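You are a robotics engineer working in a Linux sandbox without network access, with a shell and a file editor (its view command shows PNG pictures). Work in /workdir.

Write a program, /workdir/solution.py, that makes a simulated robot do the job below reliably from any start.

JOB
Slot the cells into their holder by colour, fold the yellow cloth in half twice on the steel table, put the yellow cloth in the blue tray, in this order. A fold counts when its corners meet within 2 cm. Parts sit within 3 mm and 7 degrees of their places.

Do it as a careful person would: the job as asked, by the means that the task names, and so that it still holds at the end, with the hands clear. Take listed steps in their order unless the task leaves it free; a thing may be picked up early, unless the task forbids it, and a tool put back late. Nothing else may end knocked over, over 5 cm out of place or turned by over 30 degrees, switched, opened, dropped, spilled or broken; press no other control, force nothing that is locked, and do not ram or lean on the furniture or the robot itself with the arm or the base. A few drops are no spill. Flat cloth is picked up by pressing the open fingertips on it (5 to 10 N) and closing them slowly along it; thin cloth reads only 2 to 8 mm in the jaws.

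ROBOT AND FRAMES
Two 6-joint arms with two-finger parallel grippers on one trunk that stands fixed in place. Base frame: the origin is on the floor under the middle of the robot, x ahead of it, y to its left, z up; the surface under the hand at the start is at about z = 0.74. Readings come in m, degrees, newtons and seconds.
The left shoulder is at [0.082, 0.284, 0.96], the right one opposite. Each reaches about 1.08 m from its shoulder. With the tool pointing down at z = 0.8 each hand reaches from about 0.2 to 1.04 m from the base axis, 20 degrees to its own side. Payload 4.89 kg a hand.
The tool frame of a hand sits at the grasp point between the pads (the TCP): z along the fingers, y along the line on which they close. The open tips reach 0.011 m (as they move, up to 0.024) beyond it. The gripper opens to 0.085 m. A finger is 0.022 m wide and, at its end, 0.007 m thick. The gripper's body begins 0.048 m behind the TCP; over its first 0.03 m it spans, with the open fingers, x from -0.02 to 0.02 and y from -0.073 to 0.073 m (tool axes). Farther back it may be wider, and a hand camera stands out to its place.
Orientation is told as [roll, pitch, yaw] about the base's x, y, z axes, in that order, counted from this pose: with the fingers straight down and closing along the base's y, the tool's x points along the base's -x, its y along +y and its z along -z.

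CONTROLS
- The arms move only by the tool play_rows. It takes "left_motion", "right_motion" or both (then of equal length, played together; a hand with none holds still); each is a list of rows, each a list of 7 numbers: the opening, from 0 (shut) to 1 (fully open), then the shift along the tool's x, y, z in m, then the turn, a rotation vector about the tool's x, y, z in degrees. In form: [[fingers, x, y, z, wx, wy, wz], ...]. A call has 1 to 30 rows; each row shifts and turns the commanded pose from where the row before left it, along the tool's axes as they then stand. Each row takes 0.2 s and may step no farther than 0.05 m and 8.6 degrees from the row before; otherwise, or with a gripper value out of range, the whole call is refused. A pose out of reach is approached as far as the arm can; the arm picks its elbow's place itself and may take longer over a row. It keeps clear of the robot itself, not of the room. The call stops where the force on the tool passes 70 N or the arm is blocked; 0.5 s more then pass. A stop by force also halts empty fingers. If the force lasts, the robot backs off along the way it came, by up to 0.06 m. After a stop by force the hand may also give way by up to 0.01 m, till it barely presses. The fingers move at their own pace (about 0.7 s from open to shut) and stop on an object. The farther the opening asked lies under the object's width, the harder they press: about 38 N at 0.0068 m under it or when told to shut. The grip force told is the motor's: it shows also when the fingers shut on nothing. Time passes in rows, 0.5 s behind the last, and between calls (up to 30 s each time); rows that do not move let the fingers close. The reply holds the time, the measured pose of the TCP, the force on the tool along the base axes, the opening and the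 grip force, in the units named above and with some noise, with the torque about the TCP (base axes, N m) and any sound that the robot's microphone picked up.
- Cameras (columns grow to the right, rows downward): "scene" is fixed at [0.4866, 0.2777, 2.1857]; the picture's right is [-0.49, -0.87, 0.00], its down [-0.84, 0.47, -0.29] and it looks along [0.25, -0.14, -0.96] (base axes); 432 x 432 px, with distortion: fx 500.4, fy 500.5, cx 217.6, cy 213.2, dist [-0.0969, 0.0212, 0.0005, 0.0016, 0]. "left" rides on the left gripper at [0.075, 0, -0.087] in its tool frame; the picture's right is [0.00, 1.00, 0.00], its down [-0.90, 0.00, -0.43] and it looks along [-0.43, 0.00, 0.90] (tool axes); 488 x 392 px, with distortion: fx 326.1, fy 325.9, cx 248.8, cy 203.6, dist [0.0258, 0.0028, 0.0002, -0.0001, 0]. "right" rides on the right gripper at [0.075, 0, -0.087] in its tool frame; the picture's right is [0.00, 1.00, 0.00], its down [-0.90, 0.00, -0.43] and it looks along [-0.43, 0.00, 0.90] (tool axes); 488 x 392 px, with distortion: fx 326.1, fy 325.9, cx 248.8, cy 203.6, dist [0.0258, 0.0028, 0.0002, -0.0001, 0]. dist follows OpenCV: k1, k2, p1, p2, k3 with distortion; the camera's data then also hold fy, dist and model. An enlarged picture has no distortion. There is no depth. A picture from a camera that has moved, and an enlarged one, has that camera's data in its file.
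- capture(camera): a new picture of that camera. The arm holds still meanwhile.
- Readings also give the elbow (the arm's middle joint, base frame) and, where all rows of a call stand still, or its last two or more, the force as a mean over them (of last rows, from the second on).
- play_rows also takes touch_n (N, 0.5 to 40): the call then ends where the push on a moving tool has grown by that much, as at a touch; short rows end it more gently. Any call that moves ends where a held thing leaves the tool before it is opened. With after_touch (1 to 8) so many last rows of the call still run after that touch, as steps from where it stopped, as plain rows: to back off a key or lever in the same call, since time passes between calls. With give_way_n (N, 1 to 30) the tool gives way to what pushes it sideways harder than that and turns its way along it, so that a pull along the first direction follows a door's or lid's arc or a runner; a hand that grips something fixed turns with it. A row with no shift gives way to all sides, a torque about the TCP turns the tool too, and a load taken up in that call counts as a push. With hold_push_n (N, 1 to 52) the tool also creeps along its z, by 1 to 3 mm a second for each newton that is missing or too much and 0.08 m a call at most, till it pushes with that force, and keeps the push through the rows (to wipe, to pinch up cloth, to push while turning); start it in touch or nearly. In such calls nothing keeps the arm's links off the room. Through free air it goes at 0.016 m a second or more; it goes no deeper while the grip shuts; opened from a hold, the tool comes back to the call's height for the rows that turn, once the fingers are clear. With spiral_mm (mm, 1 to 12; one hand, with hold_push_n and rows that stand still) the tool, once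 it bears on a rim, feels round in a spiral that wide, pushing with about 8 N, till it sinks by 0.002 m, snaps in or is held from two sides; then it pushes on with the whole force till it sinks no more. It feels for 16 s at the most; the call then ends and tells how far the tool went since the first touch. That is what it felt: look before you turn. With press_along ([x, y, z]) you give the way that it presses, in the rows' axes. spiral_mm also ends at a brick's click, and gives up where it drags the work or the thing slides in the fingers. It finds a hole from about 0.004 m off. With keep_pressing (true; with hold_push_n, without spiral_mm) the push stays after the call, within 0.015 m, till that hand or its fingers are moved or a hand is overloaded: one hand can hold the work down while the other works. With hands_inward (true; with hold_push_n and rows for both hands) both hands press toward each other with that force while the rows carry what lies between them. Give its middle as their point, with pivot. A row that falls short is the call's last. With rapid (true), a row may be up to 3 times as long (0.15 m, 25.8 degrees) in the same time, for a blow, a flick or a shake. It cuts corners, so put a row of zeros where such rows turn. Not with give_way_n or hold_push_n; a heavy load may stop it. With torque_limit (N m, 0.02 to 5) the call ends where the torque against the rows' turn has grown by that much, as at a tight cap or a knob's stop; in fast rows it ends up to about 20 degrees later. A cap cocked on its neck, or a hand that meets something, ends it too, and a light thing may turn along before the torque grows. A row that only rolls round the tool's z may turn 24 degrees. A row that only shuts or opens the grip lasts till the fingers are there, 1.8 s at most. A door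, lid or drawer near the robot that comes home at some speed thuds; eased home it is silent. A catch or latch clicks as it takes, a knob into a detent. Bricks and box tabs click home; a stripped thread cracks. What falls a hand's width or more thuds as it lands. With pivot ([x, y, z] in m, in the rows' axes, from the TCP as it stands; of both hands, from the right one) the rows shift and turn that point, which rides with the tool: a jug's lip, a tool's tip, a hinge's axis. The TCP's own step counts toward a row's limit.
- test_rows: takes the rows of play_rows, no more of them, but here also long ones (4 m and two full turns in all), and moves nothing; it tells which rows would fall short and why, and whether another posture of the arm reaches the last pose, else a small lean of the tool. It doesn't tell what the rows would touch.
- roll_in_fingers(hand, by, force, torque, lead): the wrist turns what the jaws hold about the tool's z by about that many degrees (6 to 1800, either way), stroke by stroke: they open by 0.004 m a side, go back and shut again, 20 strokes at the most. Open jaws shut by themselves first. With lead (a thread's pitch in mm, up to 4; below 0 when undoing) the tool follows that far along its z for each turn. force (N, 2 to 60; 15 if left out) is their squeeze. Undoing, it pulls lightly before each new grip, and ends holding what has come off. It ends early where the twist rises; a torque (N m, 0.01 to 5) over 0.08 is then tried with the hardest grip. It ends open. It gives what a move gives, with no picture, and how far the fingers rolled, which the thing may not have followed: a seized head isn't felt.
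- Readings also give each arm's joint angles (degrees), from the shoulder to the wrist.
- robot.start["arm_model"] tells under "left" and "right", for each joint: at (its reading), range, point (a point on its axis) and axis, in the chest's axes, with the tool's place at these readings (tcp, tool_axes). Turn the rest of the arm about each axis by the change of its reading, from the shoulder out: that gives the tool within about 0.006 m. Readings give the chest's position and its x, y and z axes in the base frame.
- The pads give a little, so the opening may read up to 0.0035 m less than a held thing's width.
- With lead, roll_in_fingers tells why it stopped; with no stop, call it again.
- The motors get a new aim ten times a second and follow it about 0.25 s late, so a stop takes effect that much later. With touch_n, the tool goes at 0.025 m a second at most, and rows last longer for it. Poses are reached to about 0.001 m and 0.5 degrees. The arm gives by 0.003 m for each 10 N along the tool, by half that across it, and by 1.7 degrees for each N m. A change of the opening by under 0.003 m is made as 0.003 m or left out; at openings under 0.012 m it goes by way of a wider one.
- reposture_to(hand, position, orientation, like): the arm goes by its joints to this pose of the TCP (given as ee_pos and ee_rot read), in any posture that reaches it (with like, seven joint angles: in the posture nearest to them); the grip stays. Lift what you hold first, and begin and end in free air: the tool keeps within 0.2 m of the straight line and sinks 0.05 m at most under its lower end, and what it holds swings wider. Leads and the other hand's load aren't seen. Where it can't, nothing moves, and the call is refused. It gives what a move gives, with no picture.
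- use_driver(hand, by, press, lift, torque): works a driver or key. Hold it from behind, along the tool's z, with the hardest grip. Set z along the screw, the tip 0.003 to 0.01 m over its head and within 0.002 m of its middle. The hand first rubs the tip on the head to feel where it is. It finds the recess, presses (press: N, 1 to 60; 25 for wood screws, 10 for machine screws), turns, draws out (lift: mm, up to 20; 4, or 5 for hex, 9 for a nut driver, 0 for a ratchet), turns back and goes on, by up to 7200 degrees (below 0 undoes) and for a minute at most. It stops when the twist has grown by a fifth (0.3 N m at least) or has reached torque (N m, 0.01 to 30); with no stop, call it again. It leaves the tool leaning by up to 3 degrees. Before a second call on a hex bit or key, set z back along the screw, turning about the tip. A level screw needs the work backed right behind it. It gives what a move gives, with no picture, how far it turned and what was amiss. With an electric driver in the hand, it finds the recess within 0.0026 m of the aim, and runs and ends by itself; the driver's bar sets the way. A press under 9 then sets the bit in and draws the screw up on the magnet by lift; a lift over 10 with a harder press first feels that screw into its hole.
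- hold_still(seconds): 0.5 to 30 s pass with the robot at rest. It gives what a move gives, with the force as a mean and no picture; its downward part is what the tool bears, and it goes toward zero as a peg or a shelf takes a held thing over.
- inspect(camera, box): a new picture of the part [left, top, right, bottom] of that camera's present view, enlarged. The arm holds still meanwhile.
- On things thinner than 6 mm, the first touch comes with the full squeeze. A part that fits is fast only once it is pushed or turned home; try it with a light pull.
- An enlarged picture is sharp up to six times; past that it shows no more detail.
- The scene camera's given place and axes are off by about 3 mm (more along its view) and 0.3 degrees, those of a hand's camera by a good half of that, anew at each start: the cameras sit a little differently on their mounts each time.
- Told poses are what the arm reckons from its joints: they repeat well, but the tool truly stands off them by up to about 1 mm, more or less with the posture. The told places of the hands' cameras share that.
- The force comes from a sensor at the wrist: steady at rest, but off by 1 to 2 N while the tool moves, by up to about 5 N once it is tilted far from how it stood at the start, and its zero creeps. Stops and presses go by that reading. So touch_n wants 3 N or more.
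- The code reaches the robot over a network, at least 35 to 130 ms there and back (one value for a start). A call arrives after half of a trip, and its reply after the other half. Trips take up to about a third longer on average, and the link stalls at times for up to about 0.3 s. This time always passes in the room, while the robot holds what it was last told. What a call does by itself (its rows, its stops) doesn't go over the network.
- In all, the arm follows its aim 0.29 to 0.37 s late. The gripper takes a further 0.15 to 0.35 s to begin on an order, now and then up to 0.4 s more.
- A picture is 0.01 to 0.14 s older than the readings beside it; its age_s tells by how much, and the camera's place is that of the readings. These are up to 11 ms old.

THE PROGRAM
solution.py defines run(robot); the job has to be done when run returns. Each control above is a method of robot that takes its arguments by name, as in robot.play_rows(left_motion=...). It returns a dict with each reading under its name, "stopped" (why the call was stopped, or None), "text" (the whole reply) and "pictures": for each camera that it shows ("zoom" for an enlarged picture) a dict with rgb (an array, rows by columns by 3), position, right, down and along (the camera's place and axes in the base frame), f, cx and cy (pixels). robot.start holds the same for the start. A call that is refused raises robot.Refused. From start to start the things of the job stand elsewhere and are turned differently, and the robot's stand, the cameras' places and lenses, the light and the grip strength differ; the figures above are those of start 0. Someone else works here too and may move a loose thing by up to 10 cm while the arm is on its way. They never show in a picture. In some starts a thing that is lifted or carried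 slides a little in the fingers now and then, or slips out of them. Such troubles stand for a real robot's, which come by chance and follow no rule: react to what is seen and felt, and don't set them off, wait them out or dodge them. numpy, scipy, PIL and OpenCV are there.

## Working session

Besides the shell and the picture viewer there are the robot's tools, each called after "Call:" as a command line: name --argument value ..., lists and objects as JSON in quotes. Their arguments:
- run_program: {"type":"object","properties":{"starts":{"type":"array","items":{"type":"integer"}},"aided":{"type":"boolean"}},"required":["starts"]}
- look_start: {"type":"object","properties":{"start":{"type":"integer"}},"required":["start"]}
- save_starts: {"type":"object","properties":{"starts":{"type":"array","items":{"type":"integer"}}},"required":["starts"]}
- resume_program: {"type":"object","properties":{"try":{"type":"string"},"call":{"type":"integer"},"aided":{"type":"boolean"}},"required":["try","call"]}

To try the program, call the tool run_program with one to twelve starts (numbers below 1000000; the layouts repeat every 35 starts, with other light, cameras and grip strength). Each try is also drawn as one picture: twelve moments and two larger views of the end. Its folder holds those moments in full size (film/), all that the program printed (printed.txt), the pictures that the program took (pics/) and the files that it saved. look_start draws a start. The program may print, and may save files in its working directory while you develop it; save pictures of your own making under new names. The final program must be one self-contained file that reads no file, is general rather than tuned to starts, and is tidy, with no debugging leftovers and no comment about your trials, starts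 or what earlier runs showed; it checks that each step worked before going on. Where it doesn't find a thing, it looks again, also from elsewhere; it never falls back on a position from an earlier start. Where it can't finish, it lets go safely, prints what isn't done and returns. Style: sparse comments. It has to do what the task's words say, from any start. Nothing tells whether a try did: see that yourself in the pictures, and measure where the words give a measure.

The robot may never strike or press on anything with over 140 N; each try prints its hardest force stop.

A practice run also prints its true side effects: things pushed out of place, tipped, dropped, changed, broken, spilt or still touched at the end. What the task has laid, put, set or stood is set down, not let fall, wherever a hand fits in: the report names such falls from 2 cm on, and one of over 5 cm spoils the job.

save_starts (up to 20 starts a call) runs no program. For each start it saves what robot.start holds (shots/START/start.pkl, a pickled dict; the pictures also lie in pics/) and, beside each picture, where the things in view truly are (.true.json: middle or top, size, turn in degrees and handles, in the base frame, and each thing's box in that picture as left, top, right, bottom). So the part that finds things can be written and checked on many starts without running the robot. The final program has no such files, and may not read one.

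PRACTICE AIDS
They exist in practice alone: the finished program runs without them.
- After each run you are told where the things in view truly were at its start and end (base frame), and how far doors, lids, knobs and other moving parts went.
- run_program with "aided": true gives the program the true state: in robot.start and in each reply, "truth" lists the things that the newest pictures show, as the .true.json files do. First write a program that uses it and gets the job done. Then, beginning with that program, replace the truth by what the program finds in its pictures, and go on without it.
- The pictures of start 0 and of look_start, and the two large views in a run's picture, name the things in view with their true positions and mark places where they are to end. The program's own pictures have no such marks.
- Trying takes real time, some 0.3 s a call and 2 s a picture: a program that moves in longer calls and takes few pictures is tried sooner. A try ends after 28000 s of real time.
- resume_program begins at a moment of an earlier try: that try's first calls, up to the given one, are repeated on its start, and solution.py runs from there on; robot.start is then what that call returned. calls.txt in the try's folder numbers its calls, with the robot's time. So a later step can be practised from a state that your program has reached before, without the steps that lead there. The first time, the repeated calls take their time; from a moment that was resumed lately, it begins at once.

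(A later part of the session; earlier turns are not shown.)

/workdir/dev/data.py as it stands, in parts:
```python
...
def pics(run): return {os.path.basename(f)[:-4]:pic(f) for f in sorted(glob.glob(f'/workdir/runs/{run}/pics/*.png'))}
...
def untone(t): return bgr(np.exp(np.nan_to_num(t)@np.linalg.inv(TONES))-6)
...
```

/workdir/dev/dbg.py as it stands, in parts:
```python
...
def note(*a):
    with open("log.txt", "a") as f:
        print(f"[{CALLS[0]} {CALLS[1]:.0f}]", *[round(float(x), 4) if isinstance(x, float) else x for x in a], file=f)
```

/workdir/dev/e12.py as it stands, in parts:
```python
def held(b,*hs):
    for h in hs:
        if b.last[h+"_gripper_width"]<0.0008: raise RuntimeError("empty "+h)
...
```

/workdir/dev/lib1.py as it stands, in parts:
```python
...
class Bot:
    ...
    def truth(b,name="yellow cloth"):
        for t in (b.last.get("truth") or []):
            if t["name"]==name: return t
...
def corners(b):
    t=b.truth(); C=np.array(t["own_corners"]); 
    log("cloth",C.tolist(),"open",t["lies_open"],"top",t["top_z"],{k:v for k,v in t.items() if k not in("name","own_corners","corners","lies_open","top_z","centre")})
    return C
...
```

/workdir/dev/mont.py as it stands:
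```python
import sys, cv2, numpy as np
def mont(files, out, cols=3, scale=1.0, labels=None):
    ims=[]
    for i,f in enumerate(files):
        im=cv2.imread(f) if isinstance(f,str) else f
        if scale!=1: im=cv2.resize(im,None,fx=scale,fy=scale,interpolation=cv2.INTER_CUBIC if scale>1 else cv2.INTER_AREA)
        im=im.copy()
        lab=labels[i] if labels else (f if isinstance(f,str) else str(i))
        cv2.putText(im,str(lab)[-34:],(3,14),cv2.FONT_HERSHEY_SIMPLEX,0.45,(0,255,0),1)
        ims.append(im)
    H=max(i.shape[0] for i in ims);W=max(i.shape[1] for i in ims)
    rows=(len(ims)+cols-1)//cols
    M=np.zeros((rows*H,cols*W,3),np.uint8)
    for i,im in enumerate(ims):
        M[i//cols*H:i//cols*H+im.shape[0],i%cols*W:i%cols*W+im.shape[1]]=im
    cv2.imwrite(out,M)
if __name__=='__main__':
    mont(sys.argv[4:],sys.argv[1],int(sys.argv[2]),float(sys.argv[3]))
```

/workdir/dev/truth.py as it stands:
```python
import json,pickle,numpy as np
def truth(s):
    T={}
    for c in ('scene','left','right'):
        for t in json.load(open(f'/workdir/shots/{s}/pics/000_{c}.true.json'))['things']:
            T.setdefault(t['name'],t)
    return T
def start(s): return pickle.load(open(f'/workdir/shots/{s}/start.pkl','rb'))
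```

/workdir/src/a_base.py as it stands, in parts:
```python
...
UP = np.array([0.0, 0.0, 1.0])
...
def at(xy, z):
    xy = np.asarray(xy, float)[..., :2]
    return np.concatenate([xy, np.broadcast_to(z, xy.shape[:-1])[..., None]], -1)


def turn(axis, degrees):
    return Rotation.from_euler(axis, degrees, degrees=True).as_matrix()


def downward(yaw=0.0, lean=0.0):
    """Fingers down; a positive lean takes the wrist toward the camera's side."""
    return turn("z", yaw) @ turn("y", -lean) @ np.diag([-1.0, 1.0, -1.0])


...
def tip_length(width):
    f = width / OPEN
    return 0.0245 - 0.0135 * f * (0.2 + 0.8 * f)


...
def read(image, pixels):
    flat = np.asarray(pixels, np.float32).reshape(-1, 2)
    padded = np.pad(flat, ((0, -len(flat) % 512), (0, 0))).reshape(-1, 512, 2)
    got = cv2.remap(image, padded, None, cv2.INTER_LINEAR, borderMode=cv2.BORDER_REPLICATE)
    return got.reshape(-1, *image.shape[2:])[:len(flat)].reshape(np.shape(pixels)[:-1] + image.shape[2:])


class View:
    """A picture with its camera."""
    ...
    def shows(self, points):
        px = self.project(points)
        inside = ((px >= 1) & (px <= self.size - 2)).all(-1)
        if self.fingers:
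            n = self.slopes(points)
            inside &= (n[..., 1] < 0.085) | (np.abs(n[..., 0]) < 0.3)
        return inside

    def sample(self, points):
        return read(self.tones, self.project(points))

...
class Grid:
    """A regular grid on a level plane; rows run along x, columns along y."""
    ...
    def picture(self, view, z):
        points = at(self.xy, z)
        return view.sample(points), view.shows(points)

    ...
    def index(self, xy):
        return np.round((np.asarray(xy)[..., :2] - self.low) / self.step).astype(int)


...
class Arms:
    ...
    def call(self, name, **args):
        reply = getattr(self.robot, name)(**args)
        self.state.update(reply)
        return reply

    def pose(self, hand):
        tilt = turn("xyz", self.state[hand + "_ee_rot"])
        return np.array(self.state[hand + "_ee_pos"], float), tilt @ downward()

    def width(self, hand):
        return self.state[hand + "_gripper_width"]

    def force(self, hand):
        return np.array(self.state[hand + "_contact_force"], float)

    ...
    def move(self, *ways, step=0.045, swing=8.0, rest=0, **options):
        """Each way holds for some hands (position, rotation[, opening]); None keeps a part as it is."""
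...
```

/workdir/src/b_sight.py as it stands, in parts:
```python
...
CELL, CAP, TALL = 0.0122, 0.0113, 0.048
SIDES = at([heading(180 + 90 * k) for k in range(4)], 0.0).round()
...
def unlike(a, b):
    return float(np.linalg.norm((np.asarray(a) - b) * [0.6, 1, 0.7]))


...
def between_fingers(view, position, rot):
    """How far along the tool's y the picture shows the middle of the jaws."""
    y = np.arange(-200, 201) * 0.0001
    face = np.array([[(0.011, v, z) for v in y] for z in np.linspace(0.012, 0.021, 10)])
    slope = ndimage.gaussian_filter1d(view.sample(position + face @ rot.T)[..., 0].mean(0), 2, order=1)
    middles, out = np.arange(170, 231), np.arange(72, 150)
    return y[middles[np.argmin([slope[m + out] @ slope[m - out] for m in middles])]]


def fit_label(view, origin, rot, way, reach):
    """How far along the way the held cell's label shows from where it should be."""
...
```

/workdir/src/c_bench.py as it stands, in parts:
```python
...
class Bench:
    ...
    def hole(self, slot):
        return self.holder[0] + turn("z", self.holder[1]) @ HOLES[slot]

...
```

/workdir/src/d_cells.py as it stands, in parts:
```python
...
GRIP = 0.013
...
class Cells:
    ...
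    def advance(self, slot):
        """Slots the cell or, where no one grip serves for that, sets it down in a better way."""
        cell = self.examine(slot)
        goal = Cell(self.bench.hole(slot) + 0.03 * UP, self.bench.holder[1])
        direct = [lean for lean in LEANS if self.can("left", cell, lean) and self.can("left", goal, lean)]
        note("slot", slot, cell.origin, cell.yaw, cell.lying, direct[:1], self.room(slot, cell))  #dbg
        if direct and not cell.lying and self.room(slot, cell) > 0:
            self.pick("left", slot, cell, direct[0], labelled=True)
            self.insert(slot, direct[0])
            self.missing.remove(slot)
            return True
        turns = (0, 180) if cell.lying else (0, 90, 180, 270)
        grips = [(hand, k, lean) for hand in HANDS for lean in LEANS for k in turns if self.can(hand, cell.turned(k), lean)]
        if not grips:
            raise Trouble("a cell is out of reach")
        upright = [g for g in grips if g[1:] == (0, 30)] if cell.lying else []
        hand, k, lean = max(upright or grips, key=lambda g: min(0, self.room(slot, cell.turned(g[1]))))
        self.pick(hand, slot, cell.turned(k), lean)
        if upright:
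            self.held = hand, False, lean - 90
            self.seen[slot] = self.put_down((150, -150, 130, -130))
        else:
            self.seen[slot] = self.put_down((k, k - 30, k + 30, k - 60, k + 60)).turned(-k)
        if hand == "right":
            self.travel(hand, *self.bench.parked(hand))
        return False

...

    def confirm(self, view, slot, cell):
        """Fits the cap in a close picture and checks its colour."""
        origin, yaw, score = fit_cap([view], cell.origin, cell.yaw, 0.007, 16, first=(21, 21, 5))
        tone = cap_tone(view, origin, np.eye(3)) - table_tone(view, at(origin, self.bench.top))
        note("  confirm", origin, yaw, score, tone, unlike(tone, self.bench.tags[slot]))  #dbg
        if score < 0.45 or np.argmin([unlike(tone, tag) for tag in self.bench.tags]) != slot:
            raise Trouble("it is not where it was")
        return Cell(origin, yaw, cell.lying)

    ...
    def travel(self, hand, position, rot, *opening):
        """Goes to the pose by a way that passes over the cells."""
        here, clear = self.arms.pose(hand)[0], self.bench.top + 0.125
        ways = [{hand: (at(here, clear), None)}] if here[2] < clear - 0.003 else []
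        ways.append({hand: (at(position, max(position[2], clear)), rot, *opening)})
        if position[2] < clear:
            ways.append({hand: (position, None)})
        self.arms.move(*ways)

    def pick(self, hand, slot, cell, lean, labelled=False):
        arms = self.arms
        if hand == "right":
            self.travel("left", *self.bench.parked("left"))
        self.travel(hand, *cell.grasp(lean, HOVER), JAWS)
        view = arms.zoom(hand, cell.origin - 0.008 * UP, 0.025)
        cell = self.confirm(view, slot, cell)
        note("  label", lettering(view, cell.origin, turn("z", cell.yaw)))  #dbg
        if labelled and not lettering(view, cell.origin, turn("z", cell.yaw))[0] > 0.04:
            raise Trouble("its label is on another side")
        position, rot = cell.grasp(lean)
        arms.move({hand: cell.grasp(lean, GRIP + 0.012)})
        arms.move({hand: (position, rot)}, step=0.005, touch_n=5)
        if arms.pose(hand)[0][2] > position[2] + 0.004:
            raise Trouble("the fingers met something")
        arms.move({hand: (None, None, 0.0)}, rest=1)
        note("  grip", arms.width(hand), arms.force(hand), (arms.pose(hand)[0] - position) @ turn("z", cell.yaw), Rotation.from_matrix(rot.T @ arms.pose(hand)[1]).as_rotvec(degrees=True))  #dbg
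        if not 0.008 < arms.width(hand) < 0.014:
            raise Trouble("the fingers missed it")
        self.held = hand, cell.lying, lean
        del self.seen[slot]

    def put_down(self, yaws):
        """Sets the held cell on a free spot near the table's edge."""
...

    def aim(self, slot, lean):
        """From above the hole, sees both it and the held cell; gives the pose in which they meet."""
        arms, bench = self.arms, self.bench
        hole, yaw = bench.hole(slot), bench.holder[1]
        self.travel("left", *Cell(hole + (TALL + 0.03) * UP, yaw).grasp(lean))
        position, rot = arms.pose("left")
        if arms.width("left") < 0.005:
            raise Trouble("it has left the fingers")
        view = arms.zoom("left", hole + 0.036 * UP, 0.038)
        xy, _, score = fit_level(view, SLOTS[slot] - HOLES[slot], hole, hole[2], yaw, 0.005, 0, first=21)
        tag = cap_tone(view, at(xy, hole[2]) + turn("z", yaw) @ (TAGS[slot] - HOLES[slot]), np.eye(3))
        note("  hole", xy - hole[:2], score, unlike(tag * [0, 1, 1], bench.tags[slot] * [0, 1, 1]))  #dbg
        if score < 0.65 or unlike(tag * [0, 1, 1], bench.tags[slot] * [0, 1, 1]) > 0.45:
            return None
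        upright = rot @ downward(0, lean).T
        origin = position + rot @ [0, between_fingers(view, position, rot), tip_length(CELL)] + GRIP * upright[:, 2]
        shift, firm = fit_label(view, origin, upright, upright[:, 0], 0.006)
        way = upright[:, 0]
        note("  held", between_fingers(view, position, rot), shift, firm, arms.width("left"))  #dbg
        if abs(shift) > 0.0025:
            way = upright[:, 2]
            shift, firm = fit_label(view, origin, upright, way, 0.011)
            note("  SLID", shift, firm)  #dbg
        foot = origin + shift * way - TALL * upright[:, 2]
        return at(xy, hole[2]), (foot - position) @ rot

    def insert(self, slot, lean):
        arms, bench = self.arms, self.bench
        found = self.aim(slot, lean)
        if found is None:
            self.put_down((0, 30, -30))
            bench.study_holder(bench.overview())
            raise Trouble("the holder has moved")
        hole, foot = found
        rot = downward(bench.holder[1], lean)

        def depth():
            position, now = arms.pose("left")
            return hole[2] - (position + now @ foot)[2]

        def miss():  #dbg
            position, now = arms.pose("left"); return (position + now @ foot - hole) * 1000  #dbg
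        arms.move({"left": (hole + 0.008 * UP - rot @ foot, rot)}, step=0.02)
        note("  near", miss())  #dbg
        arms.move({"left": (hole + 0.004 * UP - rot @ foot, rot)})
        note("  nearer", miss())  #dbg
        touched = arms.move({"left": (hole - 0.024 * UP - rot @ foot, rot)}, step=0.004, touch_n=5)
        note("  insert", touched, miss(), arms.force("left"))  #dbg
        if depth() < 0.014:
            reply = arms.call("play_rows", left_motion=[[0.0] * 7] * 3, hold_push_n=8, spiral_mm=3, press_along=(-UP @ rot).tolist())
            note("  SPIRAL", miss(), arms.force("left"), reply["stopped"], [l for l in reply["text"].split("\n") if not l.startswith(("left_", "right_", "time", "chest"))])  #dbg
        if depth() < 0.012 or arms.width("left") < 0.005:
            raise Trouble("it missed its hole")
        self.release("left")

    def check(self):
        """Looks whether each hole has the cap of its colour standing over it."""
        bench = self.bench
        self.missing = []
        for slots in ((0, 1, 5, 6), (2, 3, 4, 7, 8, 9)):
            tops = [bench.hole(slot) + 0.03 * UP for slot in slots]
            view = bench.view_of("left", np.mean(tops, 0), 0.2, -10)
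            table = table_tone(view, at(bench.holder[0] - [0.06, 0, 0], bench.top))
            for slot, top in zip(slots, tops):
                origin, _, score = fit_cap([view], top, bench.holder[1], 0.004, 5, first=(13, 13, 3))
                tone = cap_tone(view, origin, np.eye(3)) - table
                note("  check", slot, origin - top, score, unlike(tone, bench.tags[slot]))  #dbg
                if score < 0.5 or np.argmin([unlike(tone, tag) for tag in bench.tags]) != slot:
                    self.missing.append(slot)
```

Call:
run_program --starts '[12]' --aided true

```text
start 12: the program ran to its end; ended at 27 s after 23 calls; force stops 0; side effects: none; picture: runs/021_start12/film.png
truly, at the start (base frame, m): red reference cell middle [0.848, 0.458, 0.764], turned 156.0 degrees; orange reference cell middle [0.654, 0.31, 0.764], turned 15.0 degrees; yellow reference cell middle [0.773, 0.029, 0.764], turned -69.0 degrees; green reference cell middle [0.609, 0.336, 0.764], turned -179.0 degrees; blue reference cell middle [0.702, 0.152, 0.764], turned 9.0 degrees; purple reference cell middle [0.717, 0.259, 0.764], turned -8.0 degrees; pink reference cell middle [0.742, 0.174, 0.764], turned -180.0 degrees; white reference cell middle [0.783, 0.315, 0.764], turned 4.0 degrees; grey reference cell middle [0.724, 0.063, 0.764], turned 0.0 degrees; black reference cell middle [0.648, 0.179, 0.764], turned 94.0 degrees; yellow cloth middle [0.755, -0.093, 0.758], its own corners [[0.784, -0.052, 0.741], [0.815, -0.165, 0.741], [0.724, -0.21, 0.741], [0.669, 0.032, 0.741]], 34% lying open; steel table top [0.974, -0.06, 0.74], turned -90.0 degrees; cel tray top [0.79, -0.4, 0.744], turned -90.0 degrees; wooden cell holder middle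 [0.86, 0.25, 0.753], turned -90.0 degrees
truly, at the end (base frame, m): red reference cell middle [0.848, 0.458, 0.764], turned 156.0 degrees; orange reference cell middle [0.654, 0.31, 0.764], turned 15.0 degrees; yellow reference cell middle [0.773, 0.029, 0.764], turned -69.0 degrees; green reference cell middle [0.609, 0.336, 0.764], turned -179.0 degrees; blue reference cell middle [0.702, 0.152, 0.764], turned 9.0 degrees; purple reference cell middle [0.717, 0.259, 0.764], turned -8.0 degrees; pink reference cell middle [0.742, 0.174, 0.764], turned -180.0 degrees; white reference cell middle [0.783, 0.315, 0.764], turned 4.0 degrees; grey reference cell middle [0.724, 0.063, 0.764], turned 0.0 degrees; black reference cell middle [0.648, 0.179, 0.764], turned 94.0 degrees; yellow cloth middle [0.755, -0.093, 0.758], its own corners [[0.784, -0.052, 0.741], [0.815, -0.165, 0.741], [0.724, -0.21, 0.741], [0.669, 0.032, 0.741]], 34% lying open; steel table top [0.974, -0.06, 0.74], turned -90.0 degrees; cel tray top [0.79, -0.4, 0.744], turned -90.0 degrees; wooden cell holder middle [0.86, 0.25, 0.753], turned -90.0 degrees; leaflet middle [1.067, 0.143, 0.873], turned -88.0 degrees
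[0, 0, 0] 1 0 [0. 0. 0.] [0.0, 0.0, 0.1]
[0.08, 0.05, 0] 3 0 [0.  0.  0.2] [0.0, 0.1, 0.1]
[0, 0, 0] 1 0 [-0.1  0.   0.4] [0.0, 0.0, 0.1]
[0, 0, 0] 1 4 [-0.1  0.   0.3] [0.0, 0.0, 0.1]
[0, 0, -0.022] 2 0 [ 0.  -0.1  0.5] [0.0, 0.0, 0.1]
[0, 0, 0] 1 0 [ 0.1 -0.1  0.6] [0.0, 0.0, 0.1]
[0, 0, -0.004] 1 0 [-0.1 -0.1  0.8] [0.0, 0.0, 0.1]
[0, 0, -0.008] 2 0 [ 0.4 -0.2  0.7] [0.0, -0.1, 0.1]
[0.0005, 0, 0] 1 0 [-0.2 -0.2  0.7] [0.0, 0.0, 0.1]
[0.0005, 0, 0] 1 0 [0.1 0.1 0.7] [0.0, 0.0, 0.1]
[-0.0005, 0, 0] 1 0 [0.6 0.1 0.8] [0.0, 0.0, 0.1]
[-0.0005, 0, 0] 1 0 [ 0.3 -0.3  0.8] [0.0, -0.1, 0.1]
[0, 0.0005, 0] 1 0 [ 0.3 -0.8  0.7] [0.0, 0.0, 0.1]
[0, 0.0005, 0] 1 0 [ 0.1 -0.1  0.8] [0.0, 0.0, 0.1]
[0, -0.0005, 0] 1 0 [0.1 0.3 0.8] [0.0, 0.0, 0.1]
[0, -0.0005, 0] 1 0 [ 0.3 -0.1  1. ] [0.1, 0.0, 0.1]
[-0.1, -0.1, 0.03] 4 2 [0.  0.1 0.7] [0.1, -0.1, 0.1]
[0, 0, -0.022] 2 2 [0.1 0.1 0.9] [0.0, 0.0, 0.1]
[0, 0, -0.004] 1 0 [0.2 0.1 0.8] [0.0, 0.0, 0.1]
[0.1, 0.15, 0.03] 5 0 [-0.4  0.   0.4] [-0.1, 0.1, 0.0]
[0, 0, -0.022] 2 0 [-0.2  0.1  0.7] [0.0, -0.1, 0.1]
[0, 0, -0.004] 1 0 [0.  0.1 0.6] [0.0, 0.0, 0.1]
```

```bash
cd /workdir; cat > /tmp/v.py <<'E'
exec(open('/workdir/dev/data.py').read())
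import re
ims=[];labs=[]
for run in ('020_start3','020_start26','020_start19'):
    P=pics(run); st=start(int(run[9:])); 
    L=open(f'runs/{run}/log.txt').read(); ins=re.findall(r'  hole.*\n(?:.*held.*\n(?:.*SLID.*\n)?.*\n.*\n.*insert \w+ \[(.*?)\])?',L)
    w=View(st['pictures']['left']); p0=np.array(st['left_ee_pos']); r0=turn('xyz',st['left_ee_rot'])@downward()
    n=0
    for k,v in P.items():
        if 'zoom' not in k or abs(v.origin[2]-0.935)>0.03 or v.focal[0]>900 or v.origin[0]<0.75: continue
        rot=v.axes.T@w.axes@r0; pos=v.origin-rot@(r0.T@(w.origin-p0))
        lean=5*round(np.degrees(np.arcsin(rot[0,2]))/5); up=rot@downward(0,lean).T
        org=pos+rot@[0,between_fingers(v,pos,rot),tip_length(CELL)]+GRIP*up[:,2]
        sh,sc=fit_label(v,org,up,up[:,0],0.006); org=org+sh*up[:,0]
        u,z=np.meshgrid(np.linspace(-0.008,0.008,97),np.linspace(0.002,-0.054,337))
        pts=org+(SIDES[0]*0.00625+u[...,None]*np.cross(UP,SIDES[0])+z[...,None]*UP)@up.T
        t=v.sample(pts); t[...,0]+=0.3; t[200:,:,0]=4.8+3*(t[200:,:,0]-np.median(t[200:,:,0])); im=untone(t)
        for kk in (0,11.3,14.5,19.7,48): im[int(12+kk*6),:10]=(0,255,0)
        im[300:,[10,86]]=(0,255,0)
        d=ins[n].split()[-1][:5] if n<len(ins) and ins[n] else '?'; n+=1
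        ims.append(im); labs.append(f'{sh*1e3:.1f} {d}')
mont(ims,'view/a.png',16,1,labs)
E
python3 /tmp/v.py
```

```text
(no output)
```

View /workdir/view/a.png

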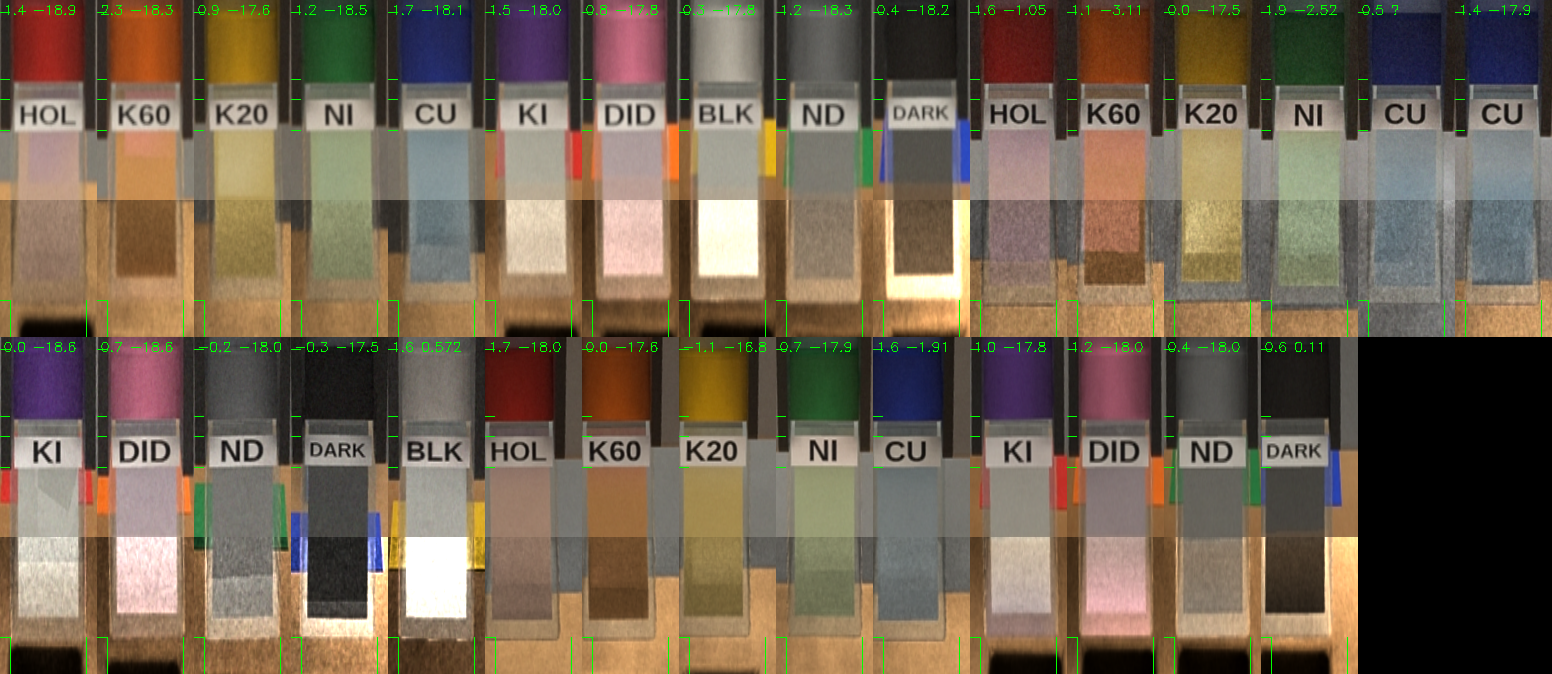

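```bash
cd /workdir; cat > /tmp/v.py <<'E'
exec(open('/workdir/dev/data.py').read())
ims=[];labs=[]
def bf(view, position, rot):
    y = np.arange(-150, 151) * 0.0001
    face = np.array([[(0.011, v, z) for v in y] for z in np.linspace(0.012, 0.021, 10)])
    slope = ndimage.gaussian_filter1d(view.sample(position + face @ rot.T)[..., 0].mean(0), 2, order=1)
    middles, out = np.arange(120, 181), np.arange(72, 96)
    return y[middles[np.argmax([np.maximum(slope[m + out],0) @ np.maximum(-slope[m - out],0) for m in middles])]]
for run in ('020_start3','020_start12','020_start26','020_start19'):
    P=pics(run); st=start(int(run[9:])); 
    w=View(st['pictures']['left']); p0=np.array(st['left_ee_pos']); r0=turn('xyz',st['left_ee_rot'])@downward()
    o=[]
    for k,v in P.items():
        if 'zoom' not in k or abs(v.origin[2]-0.935)>0.03 or v.focal[0]>900 or v.origin[0]<0.7: continue
        rot=v.axes.T@w.axes@r0; pos=v.origin-rot@(r0.T@(w.origin-p0))
        o.append((round(between_fingers(v,pos,rot)*1e3,1),round(bf(v,pos,rot)*1e3,1)))
        if len(o) in (1,5,9):
            y=np.arange(-200,201)*0.0001; face=np.array([[(0.011,q,z) for q in y] for z in np.linspace(0.03,0.0,150)])
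            im=untone(v.sample(pos+face@rot.T)+[0.5,0,0]); im[:,200]=(0,255,0); im[[45,90],::4]=(0,255,0); ims.append(im); labs.append(str(o[-1]))
    print(run,*[f'{a}/{b}' for a,b in o])
mont(ims,'view/a.png',3,1,labs)
E
python3 /tmp/v.py
```

```text
020_start3 0.9/0.9 0.9/0.9 0.9/0.9 0.9/0.9 0.9/0.9 0.9/0.9 0.9/0.9 0.9/0.9 0.9/0.9 0.9/0.9
020_start12 -0.8/-0.8 -0.8/-0.8 -0.8/-0.8 -0.8/-0.8 -0.8/-0.8 -0.8/-0.8 -0.8/-0.8 -0.8/-0.8 -0.8/-0.8 -0.8/-0.8
020_start26 -0.1/-0.1 -0.2/-0.2 -0.1/-0.1 -0.1/-0.1 -0.1/-0.1 -0.1/-0.1 -0.2/-0.2 -0.1/-0.1 -0.2/-0.2 -0.2/-0.2 -0.1/-0.1
020_start19 -1.3/-2.8 -1.3/-2.8 -1.3/-1.3 1.1/-1.3 -1.3/-1.3 1.1/1.1 1.1/1.1 1.1/1.1 -1.3/-1.3
```

View /workdir/view/a.png

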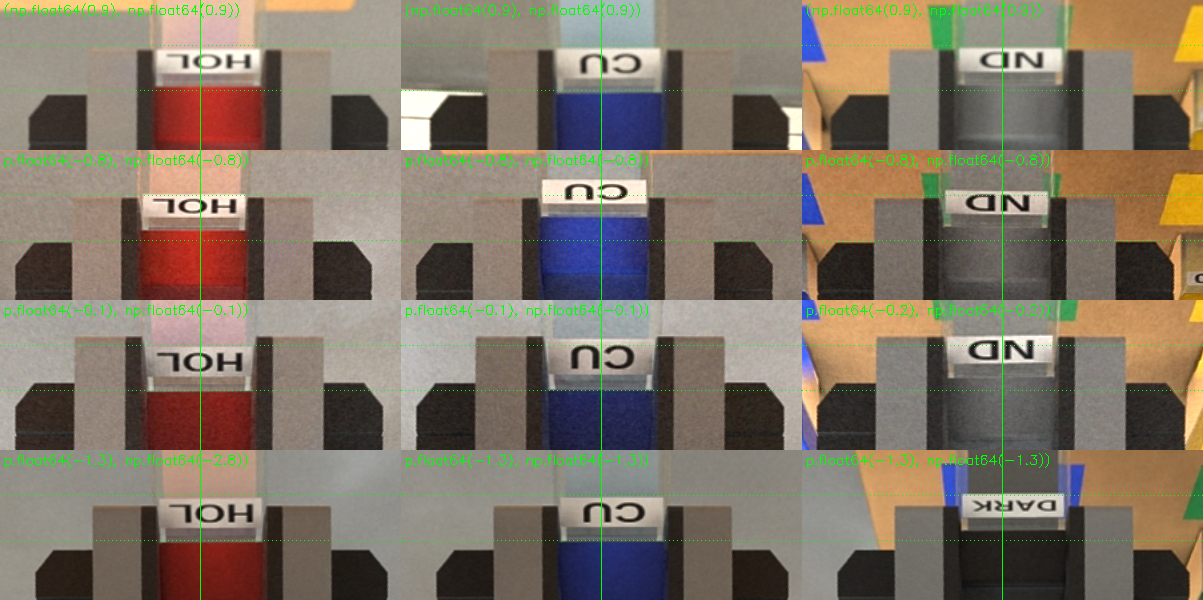

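```bash
cd /workdir; python3 - <<'E'
s=open('src/b_sight.py').read()
s=s.replace("np.linspace(0.012, 0.021, 10)","np.linspace(0.005, 0.012, 10)").replace("np.arange(72, 150)","np.arange(72, 140)")
open('src/b_sight.py','w').write(s)
s=open('src/d_cells.py').read()
s=s.replace('''        if score < 0.45 or np.argmin([unlike(tone, tag) for tag in self.bench.tags]) != slot:
            raise''','''        if score < 0.45 or not self.has_colour(tone, slot):
            raise''')
s=s.replace("if score < 0.5 or np.argmin([unlike(tone, tag) for tag in bench.tags]) != slot:","if score < 0.45 or not self.has_colour(tone, slot):")
s=s.replace('''    def confirm(self, view, slot, cell):''','''    def has_colour(self, tone, slot):
        gaps = [unlike(tone, tag) for tag in self.bench.tags]
        return gaps[slot] < min(min(gaps) + 0.2, 0.6)

    def confirm(self, view, slot, cell):''')
s=s.replace('''        self.arms.move(*ways)

    def pick''','''        self.arms.move(*ways, rest=1)

    def pick''')
s=s.replace('''        self.held = hand, cell.lying, lean
        del self.seen[slot]
''','''        self.held = hand, cell.lying, lean
        del self.seen[slot]
        return GRIP + position[2] - arms.pose(hand)[0][2]
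''')
s=s.replace('''            self.pick("left", slot, cell, direct[0], labelled=True)
            self.insert(slot, direct[0])
''','''            self.insert(slot, direct[0], self.pick("left", slot, cell, direct[0], labelled=True))
''')
s=s.replace('''    def pick(self, hand, slot, cell, lean, labelled=False):
''','''    def pick(self, hand, slot, cell, lean, labelled=False):
        """Takes the cell by its cap; gives how far the fingertips are below its top."""
''')
s=s.replace("def aim(self, slot, lean):","def aim(self, slot, lean, grip):").replace("tip_length(CELL)]) + GRIP * upright","XX").replace("tip_length(CELL)] + GRIP * upright[:, 2]","tip_length(CELL)] + grip * upright[:, 2]")
s=s.replace('"""From above the hole, sees both it and the held cell; gives the pose in which they meet."""','"""Sees the hole and the held cell in one picture; gives the cell\'s foot in the tool frame."""')
s=s.replace("if abs(shift) > 0.0025:","if shift < -0.0022:")
s=s.replace('''        foot = origin + shift * way - TALL * upright[:, 2]
        return at(xy, hole[2]), (foot - position) @ rot
''','''        bench.holder = bench.holder[0] + at(xy, hole[2]) - hole, yaw
        return (origin + shift * way - TALL * upright[:, 2] - position) @ rot
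''')
s=s.replace('''    def insert(self, slot, lean):
        arms, bench = self.arms, self.bench
        found = self.aim(slot, lean)
        if found is None:''','''    def insert(self, slot, lean, grip):
        arms, bench = self.arms, self.bench
        foot = self.aim(slot, lean, grip)
        if foot is None:''')
s=s.replace('''        hole, foot = found
        rot = downward(bench.holder[1], lean)
''','''        hole, rot = bench.hole(slot), downward(bench.holder[1], lean)
''')
old=s[s.index('        arms.move({"left": (hole + 0.008'):s.index('        if depth() < 0.012')]
s=s.replace(old,'''        arms.move({"left": (hole + 0.006 * UP - rot @ foot, rot)}, step=0.02, rest=1)
        note("  near", miss())  #dbg
        touched = arms.move({"left": (hole - 0.024 * UP - rot @ foot, rot)}, step=0.004, touch_n=5)
        note("  insert", touched, miss(), arms.force("left"))  #dbg
        if depth() < 0.015:
            arms.move({"left": (arms.pose("left")[0] - (0.021 - depth()) * UP, None)}, step=0.003, touch_n=10)
            note("  PUSH", miss(), arms.force("left"))  #dbg
        if depth() < 0.012 and arms.width("left") > 0.005:
            arms.call("play_rows", left_motion=[[0.0] * 7] * 3, hold_push_n=8, spiral_mm=3, press_along=(-UP @ rot).tolist())
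            note("  SPIRAL", miss(), arms.force("left"), arms.state["stopped"])  #dbg
''')
open('src/d_cells.py','w').write(s)
E
sed -i 's/o.append((round(between_fingers(v,pos,rot)\*1e3,1),round(bf(v,pos,rot)\*1e3,1)))/o.append((round(between_fingers(v,pos,rot)*1e3,1),""))/' /tmp/v.py; python3 /tmp/v.py; grep -h "check" runs/020_start{3,19}/log.txt | head -20 | cut -c1-90 | awk '{printf "%s %s %s | ", $4, $(NF-1), $NF}'; echo; grep -h match runs/020_start{3,26}/log.txt | head -3 | cut -c1-330; grep -h -B1 -A3 "hole.* 0\.[0-6].* " runs/020_start26/log.txt | head -3
```

```text
020_start3 0.9/ 0.9/ 0.9/ 0.9/ 0.9/ 0.9/ 0.9/ 0.9/ 0.9/ 0.9/
020_start12 -0.8/ -0.8/ -0.8/ -0.8/ -0.8/ -0.8/ -0.8/ -0.8/ -0.8/ -0.8/
020_start26 -0.2/ -0.2/ -0.2/ -0.2/ -0.2/ -0.2/ -0.2/ -0.1/ -0.2/ -0.2/ -0.2/
020_start19 1.2/ 1.2/ 1.1/ 1.1/ 1.1/ 1.2/ 1.1/ 1.1/ 1.2/
0 0.8392 0.1284 | 1 0.7743 0.132 | 5 0.7541 0.1259 | 6 0.7526 0.1237 | 2 0.7786 0.033 | 3 0.8143 0.0191 | 4 0.8179 0.0404 | 7 0.7523 0.0159 | 8 0.7491 0.0104 | 9 0.7993 0.0145 | 0 0.8673 0.0654 | 1 0.8201 0.0552 | 5 0.7811 0.0389 | 6 0.7968 0.0419 | 2 0.8261 0.0819 | 3 0.8404 0.0566 | 4 0.8447 0.0389 | 7 0.5831 1.1192 | 8 0.7831 0.0325 | 9 0.8292 0.0563 | 
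[30 42] match 0.048 [(7, 0.765, 0.289, -0.61), (0, 0.842, 0.386, -0.61), (2, 0.844, -0.003, -0.54), (6, 0.757, 0.105, -0.53), (3, 0.668, 0.224, -0.53), (1, 0.708, 0.182, -0.5), (4, 0.712, 0.054, -0.42), (8, 0.806, 0.109, -0.42), (5, 0.83, 0.173, -0.42), (9, 0.757, 0.228, -0.39)]
[30 47] match 0.048 [(6, 0.856, 0.09, -0.62), (1, 0.744, 0.128, -0.53), (0, 0.752, 0.296, -0.49), (2, 0.94, -0.06, -0.46), (3, 0.795, 0.398, -0.43), (4, 0.733, 0.168, -0.49), (7, 0.753, 0.224, -0.52), (9, 0.879, 0.275, -0.37), (5, 0.91, 0.371, -0.42), (8, 0.795, 0.114, -0.4)]
[145 270] match 0.048 [(6, 0.856, 0.09, -0.61), (4, 0.715, 0.338, -0.49), (7, 0.753, 0.224, -0.51), (5, 0.91, 0.371, -0.45), (8, 0.795, 0.114, -0.43), (9, 0.879, 0.275, -0.39)]
[52 94]   grip 0.0123 [-0.4  0.1  0.4] [ 0.0001  0.     -0.0009] [-0.0592 -0.2    -0.3325]
[54 96]   hole [-0.0015  0.0005] 0.8622 0.0899
[54 96]   held -0.0008 0.0012 0.754 0.0123
```

```bash
cd /workdir; cat > /tmp/v.py <<'E'
exec(open('/workdir/dev/data.py').read())
ims=[];labs=[]
for s in range(35):
    T=truth(s); t=T['yellow cloth']; c=np.array(t['centre'][:2]); st=start(s)
    g=Grid(c-0.17,c+0.17,0.0018)
    vs=[View(st['pictures'][k],k!='scene') for k in ('right','left','scene')]
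    v=next(v for v in vs if v is vs[2] or v.shows(at(t['own_corners'],0.74)).all())
    im=untone(g.picture(v,0.745)[0])
    for i,p in enumerate(t['own_corners']):
        a,b=g.index(p); cv2.putText(im,str(i),(int(b)-3,int(a)+4),0,0.4,(0,0,255) if p[2]<0.745 else (255,0,0),1)
    ims.append(np.ascontiguousarray(im)); labs.append(s)
mont(ims,'view/a.png',9,1,labs)
E
python3 /tmp/v.py
```

```text
(no output)
```

View /workdir/view/a.png

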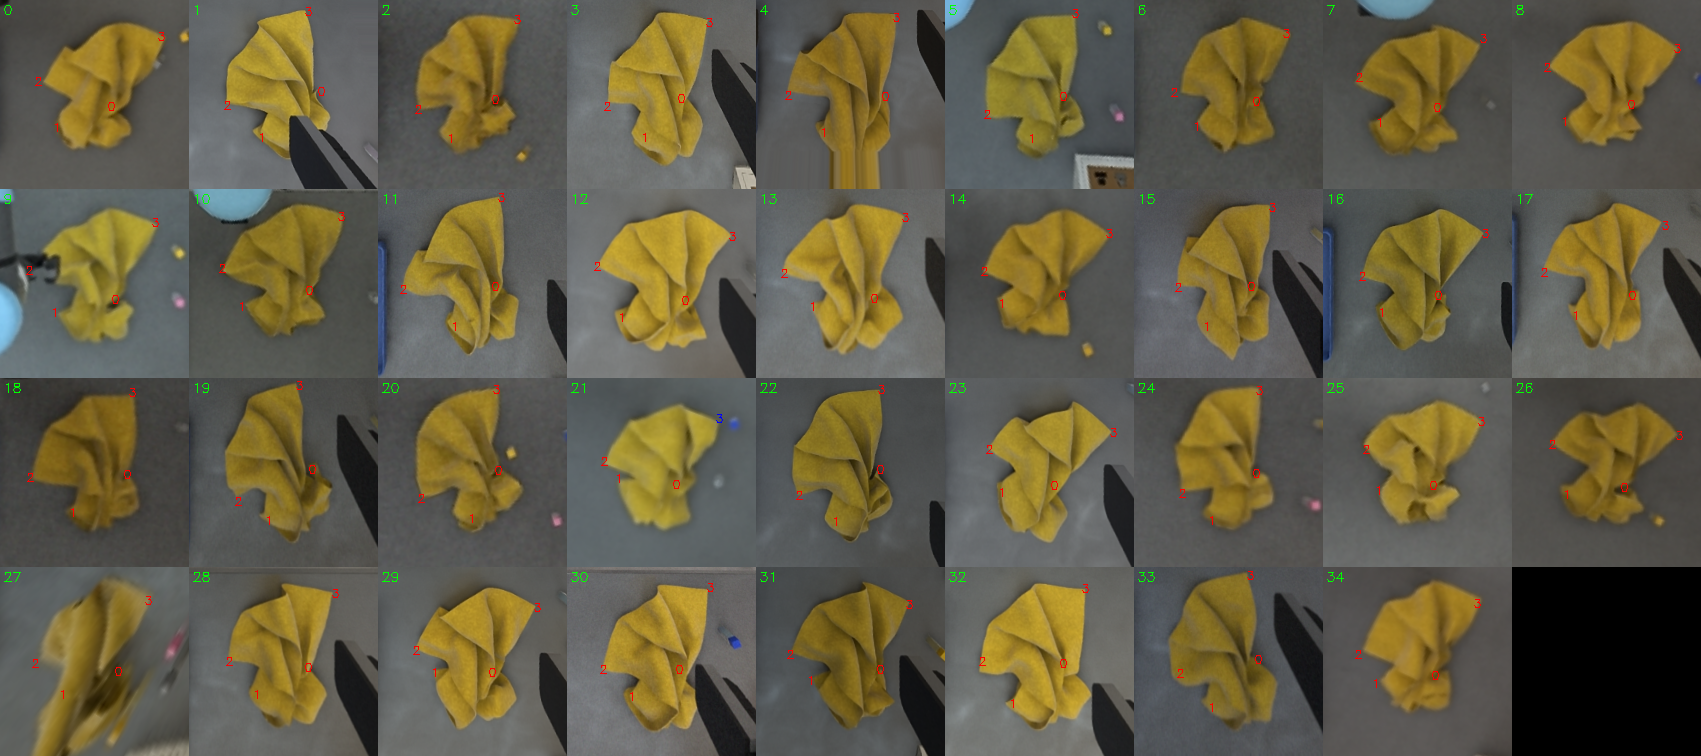

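```bash
cd /workdir; ls runs/017_start8/pics/*.png | xargs -n1 basename | tr '\n' ' '; cat runs/017_start8/printed.txt | cut -c1-200; python3 dev/mont.py view/a.png 4 0.8 $(ls runs/017_start8/pics/*.png | tail -n +4)
```

```text
000_left.png 000_right.png 000_scene.png 014_right.png 025_right.png 036_right.png 040_right.png 043_right.png 048_left.png 049_right.png 053_right.png 057_right.png 064_right.png 068_right.png 071_right.png 077_right.png 080_right.png gap1 [ 0.006 -0.004 -0.003] [ 0.004  0.002 -0.002]
edge -0.01 [-1.6, -0.5, -0.1]
turned [[-0.034, -0.077, 0.733], [0.278, -0.084, 0.743], [0.277, -0.08, 0.741], [-0.031, -0.068, 0.728]]
hover [[0.05, -0.08, 0.809], [0.037, -0.1, 0.741], [0.039, -0.097, 0.743], [0.051, -0.074, 0.804]]
open [[0.011, -0.08, 0.758], [0.037, -0.1, 0.741], [0.04, -0.097, 0.743], [0.012, -0.076, 0.742]]
gap2 0.0349 [[0.009, -0.08, 0.744], [0.037, -0.1, 0.741], [0.04, -0.097, 0.743], [0.012, -0.076, 0.742]]
slid 0.0342 [[-0.045, 0.016, 0.741], [-0.039, -0.017, 0.736], [-0.035, -0.016, 0.739], [-0.037, 0.017, 0.733]]
gap3 0.0403 [[-0.091, -0.07, 0.007], [-0.068, -0.099, 0.001], [-0.067, -0.091, 0.003], [-0.091, -0.066, 0.003]]
```

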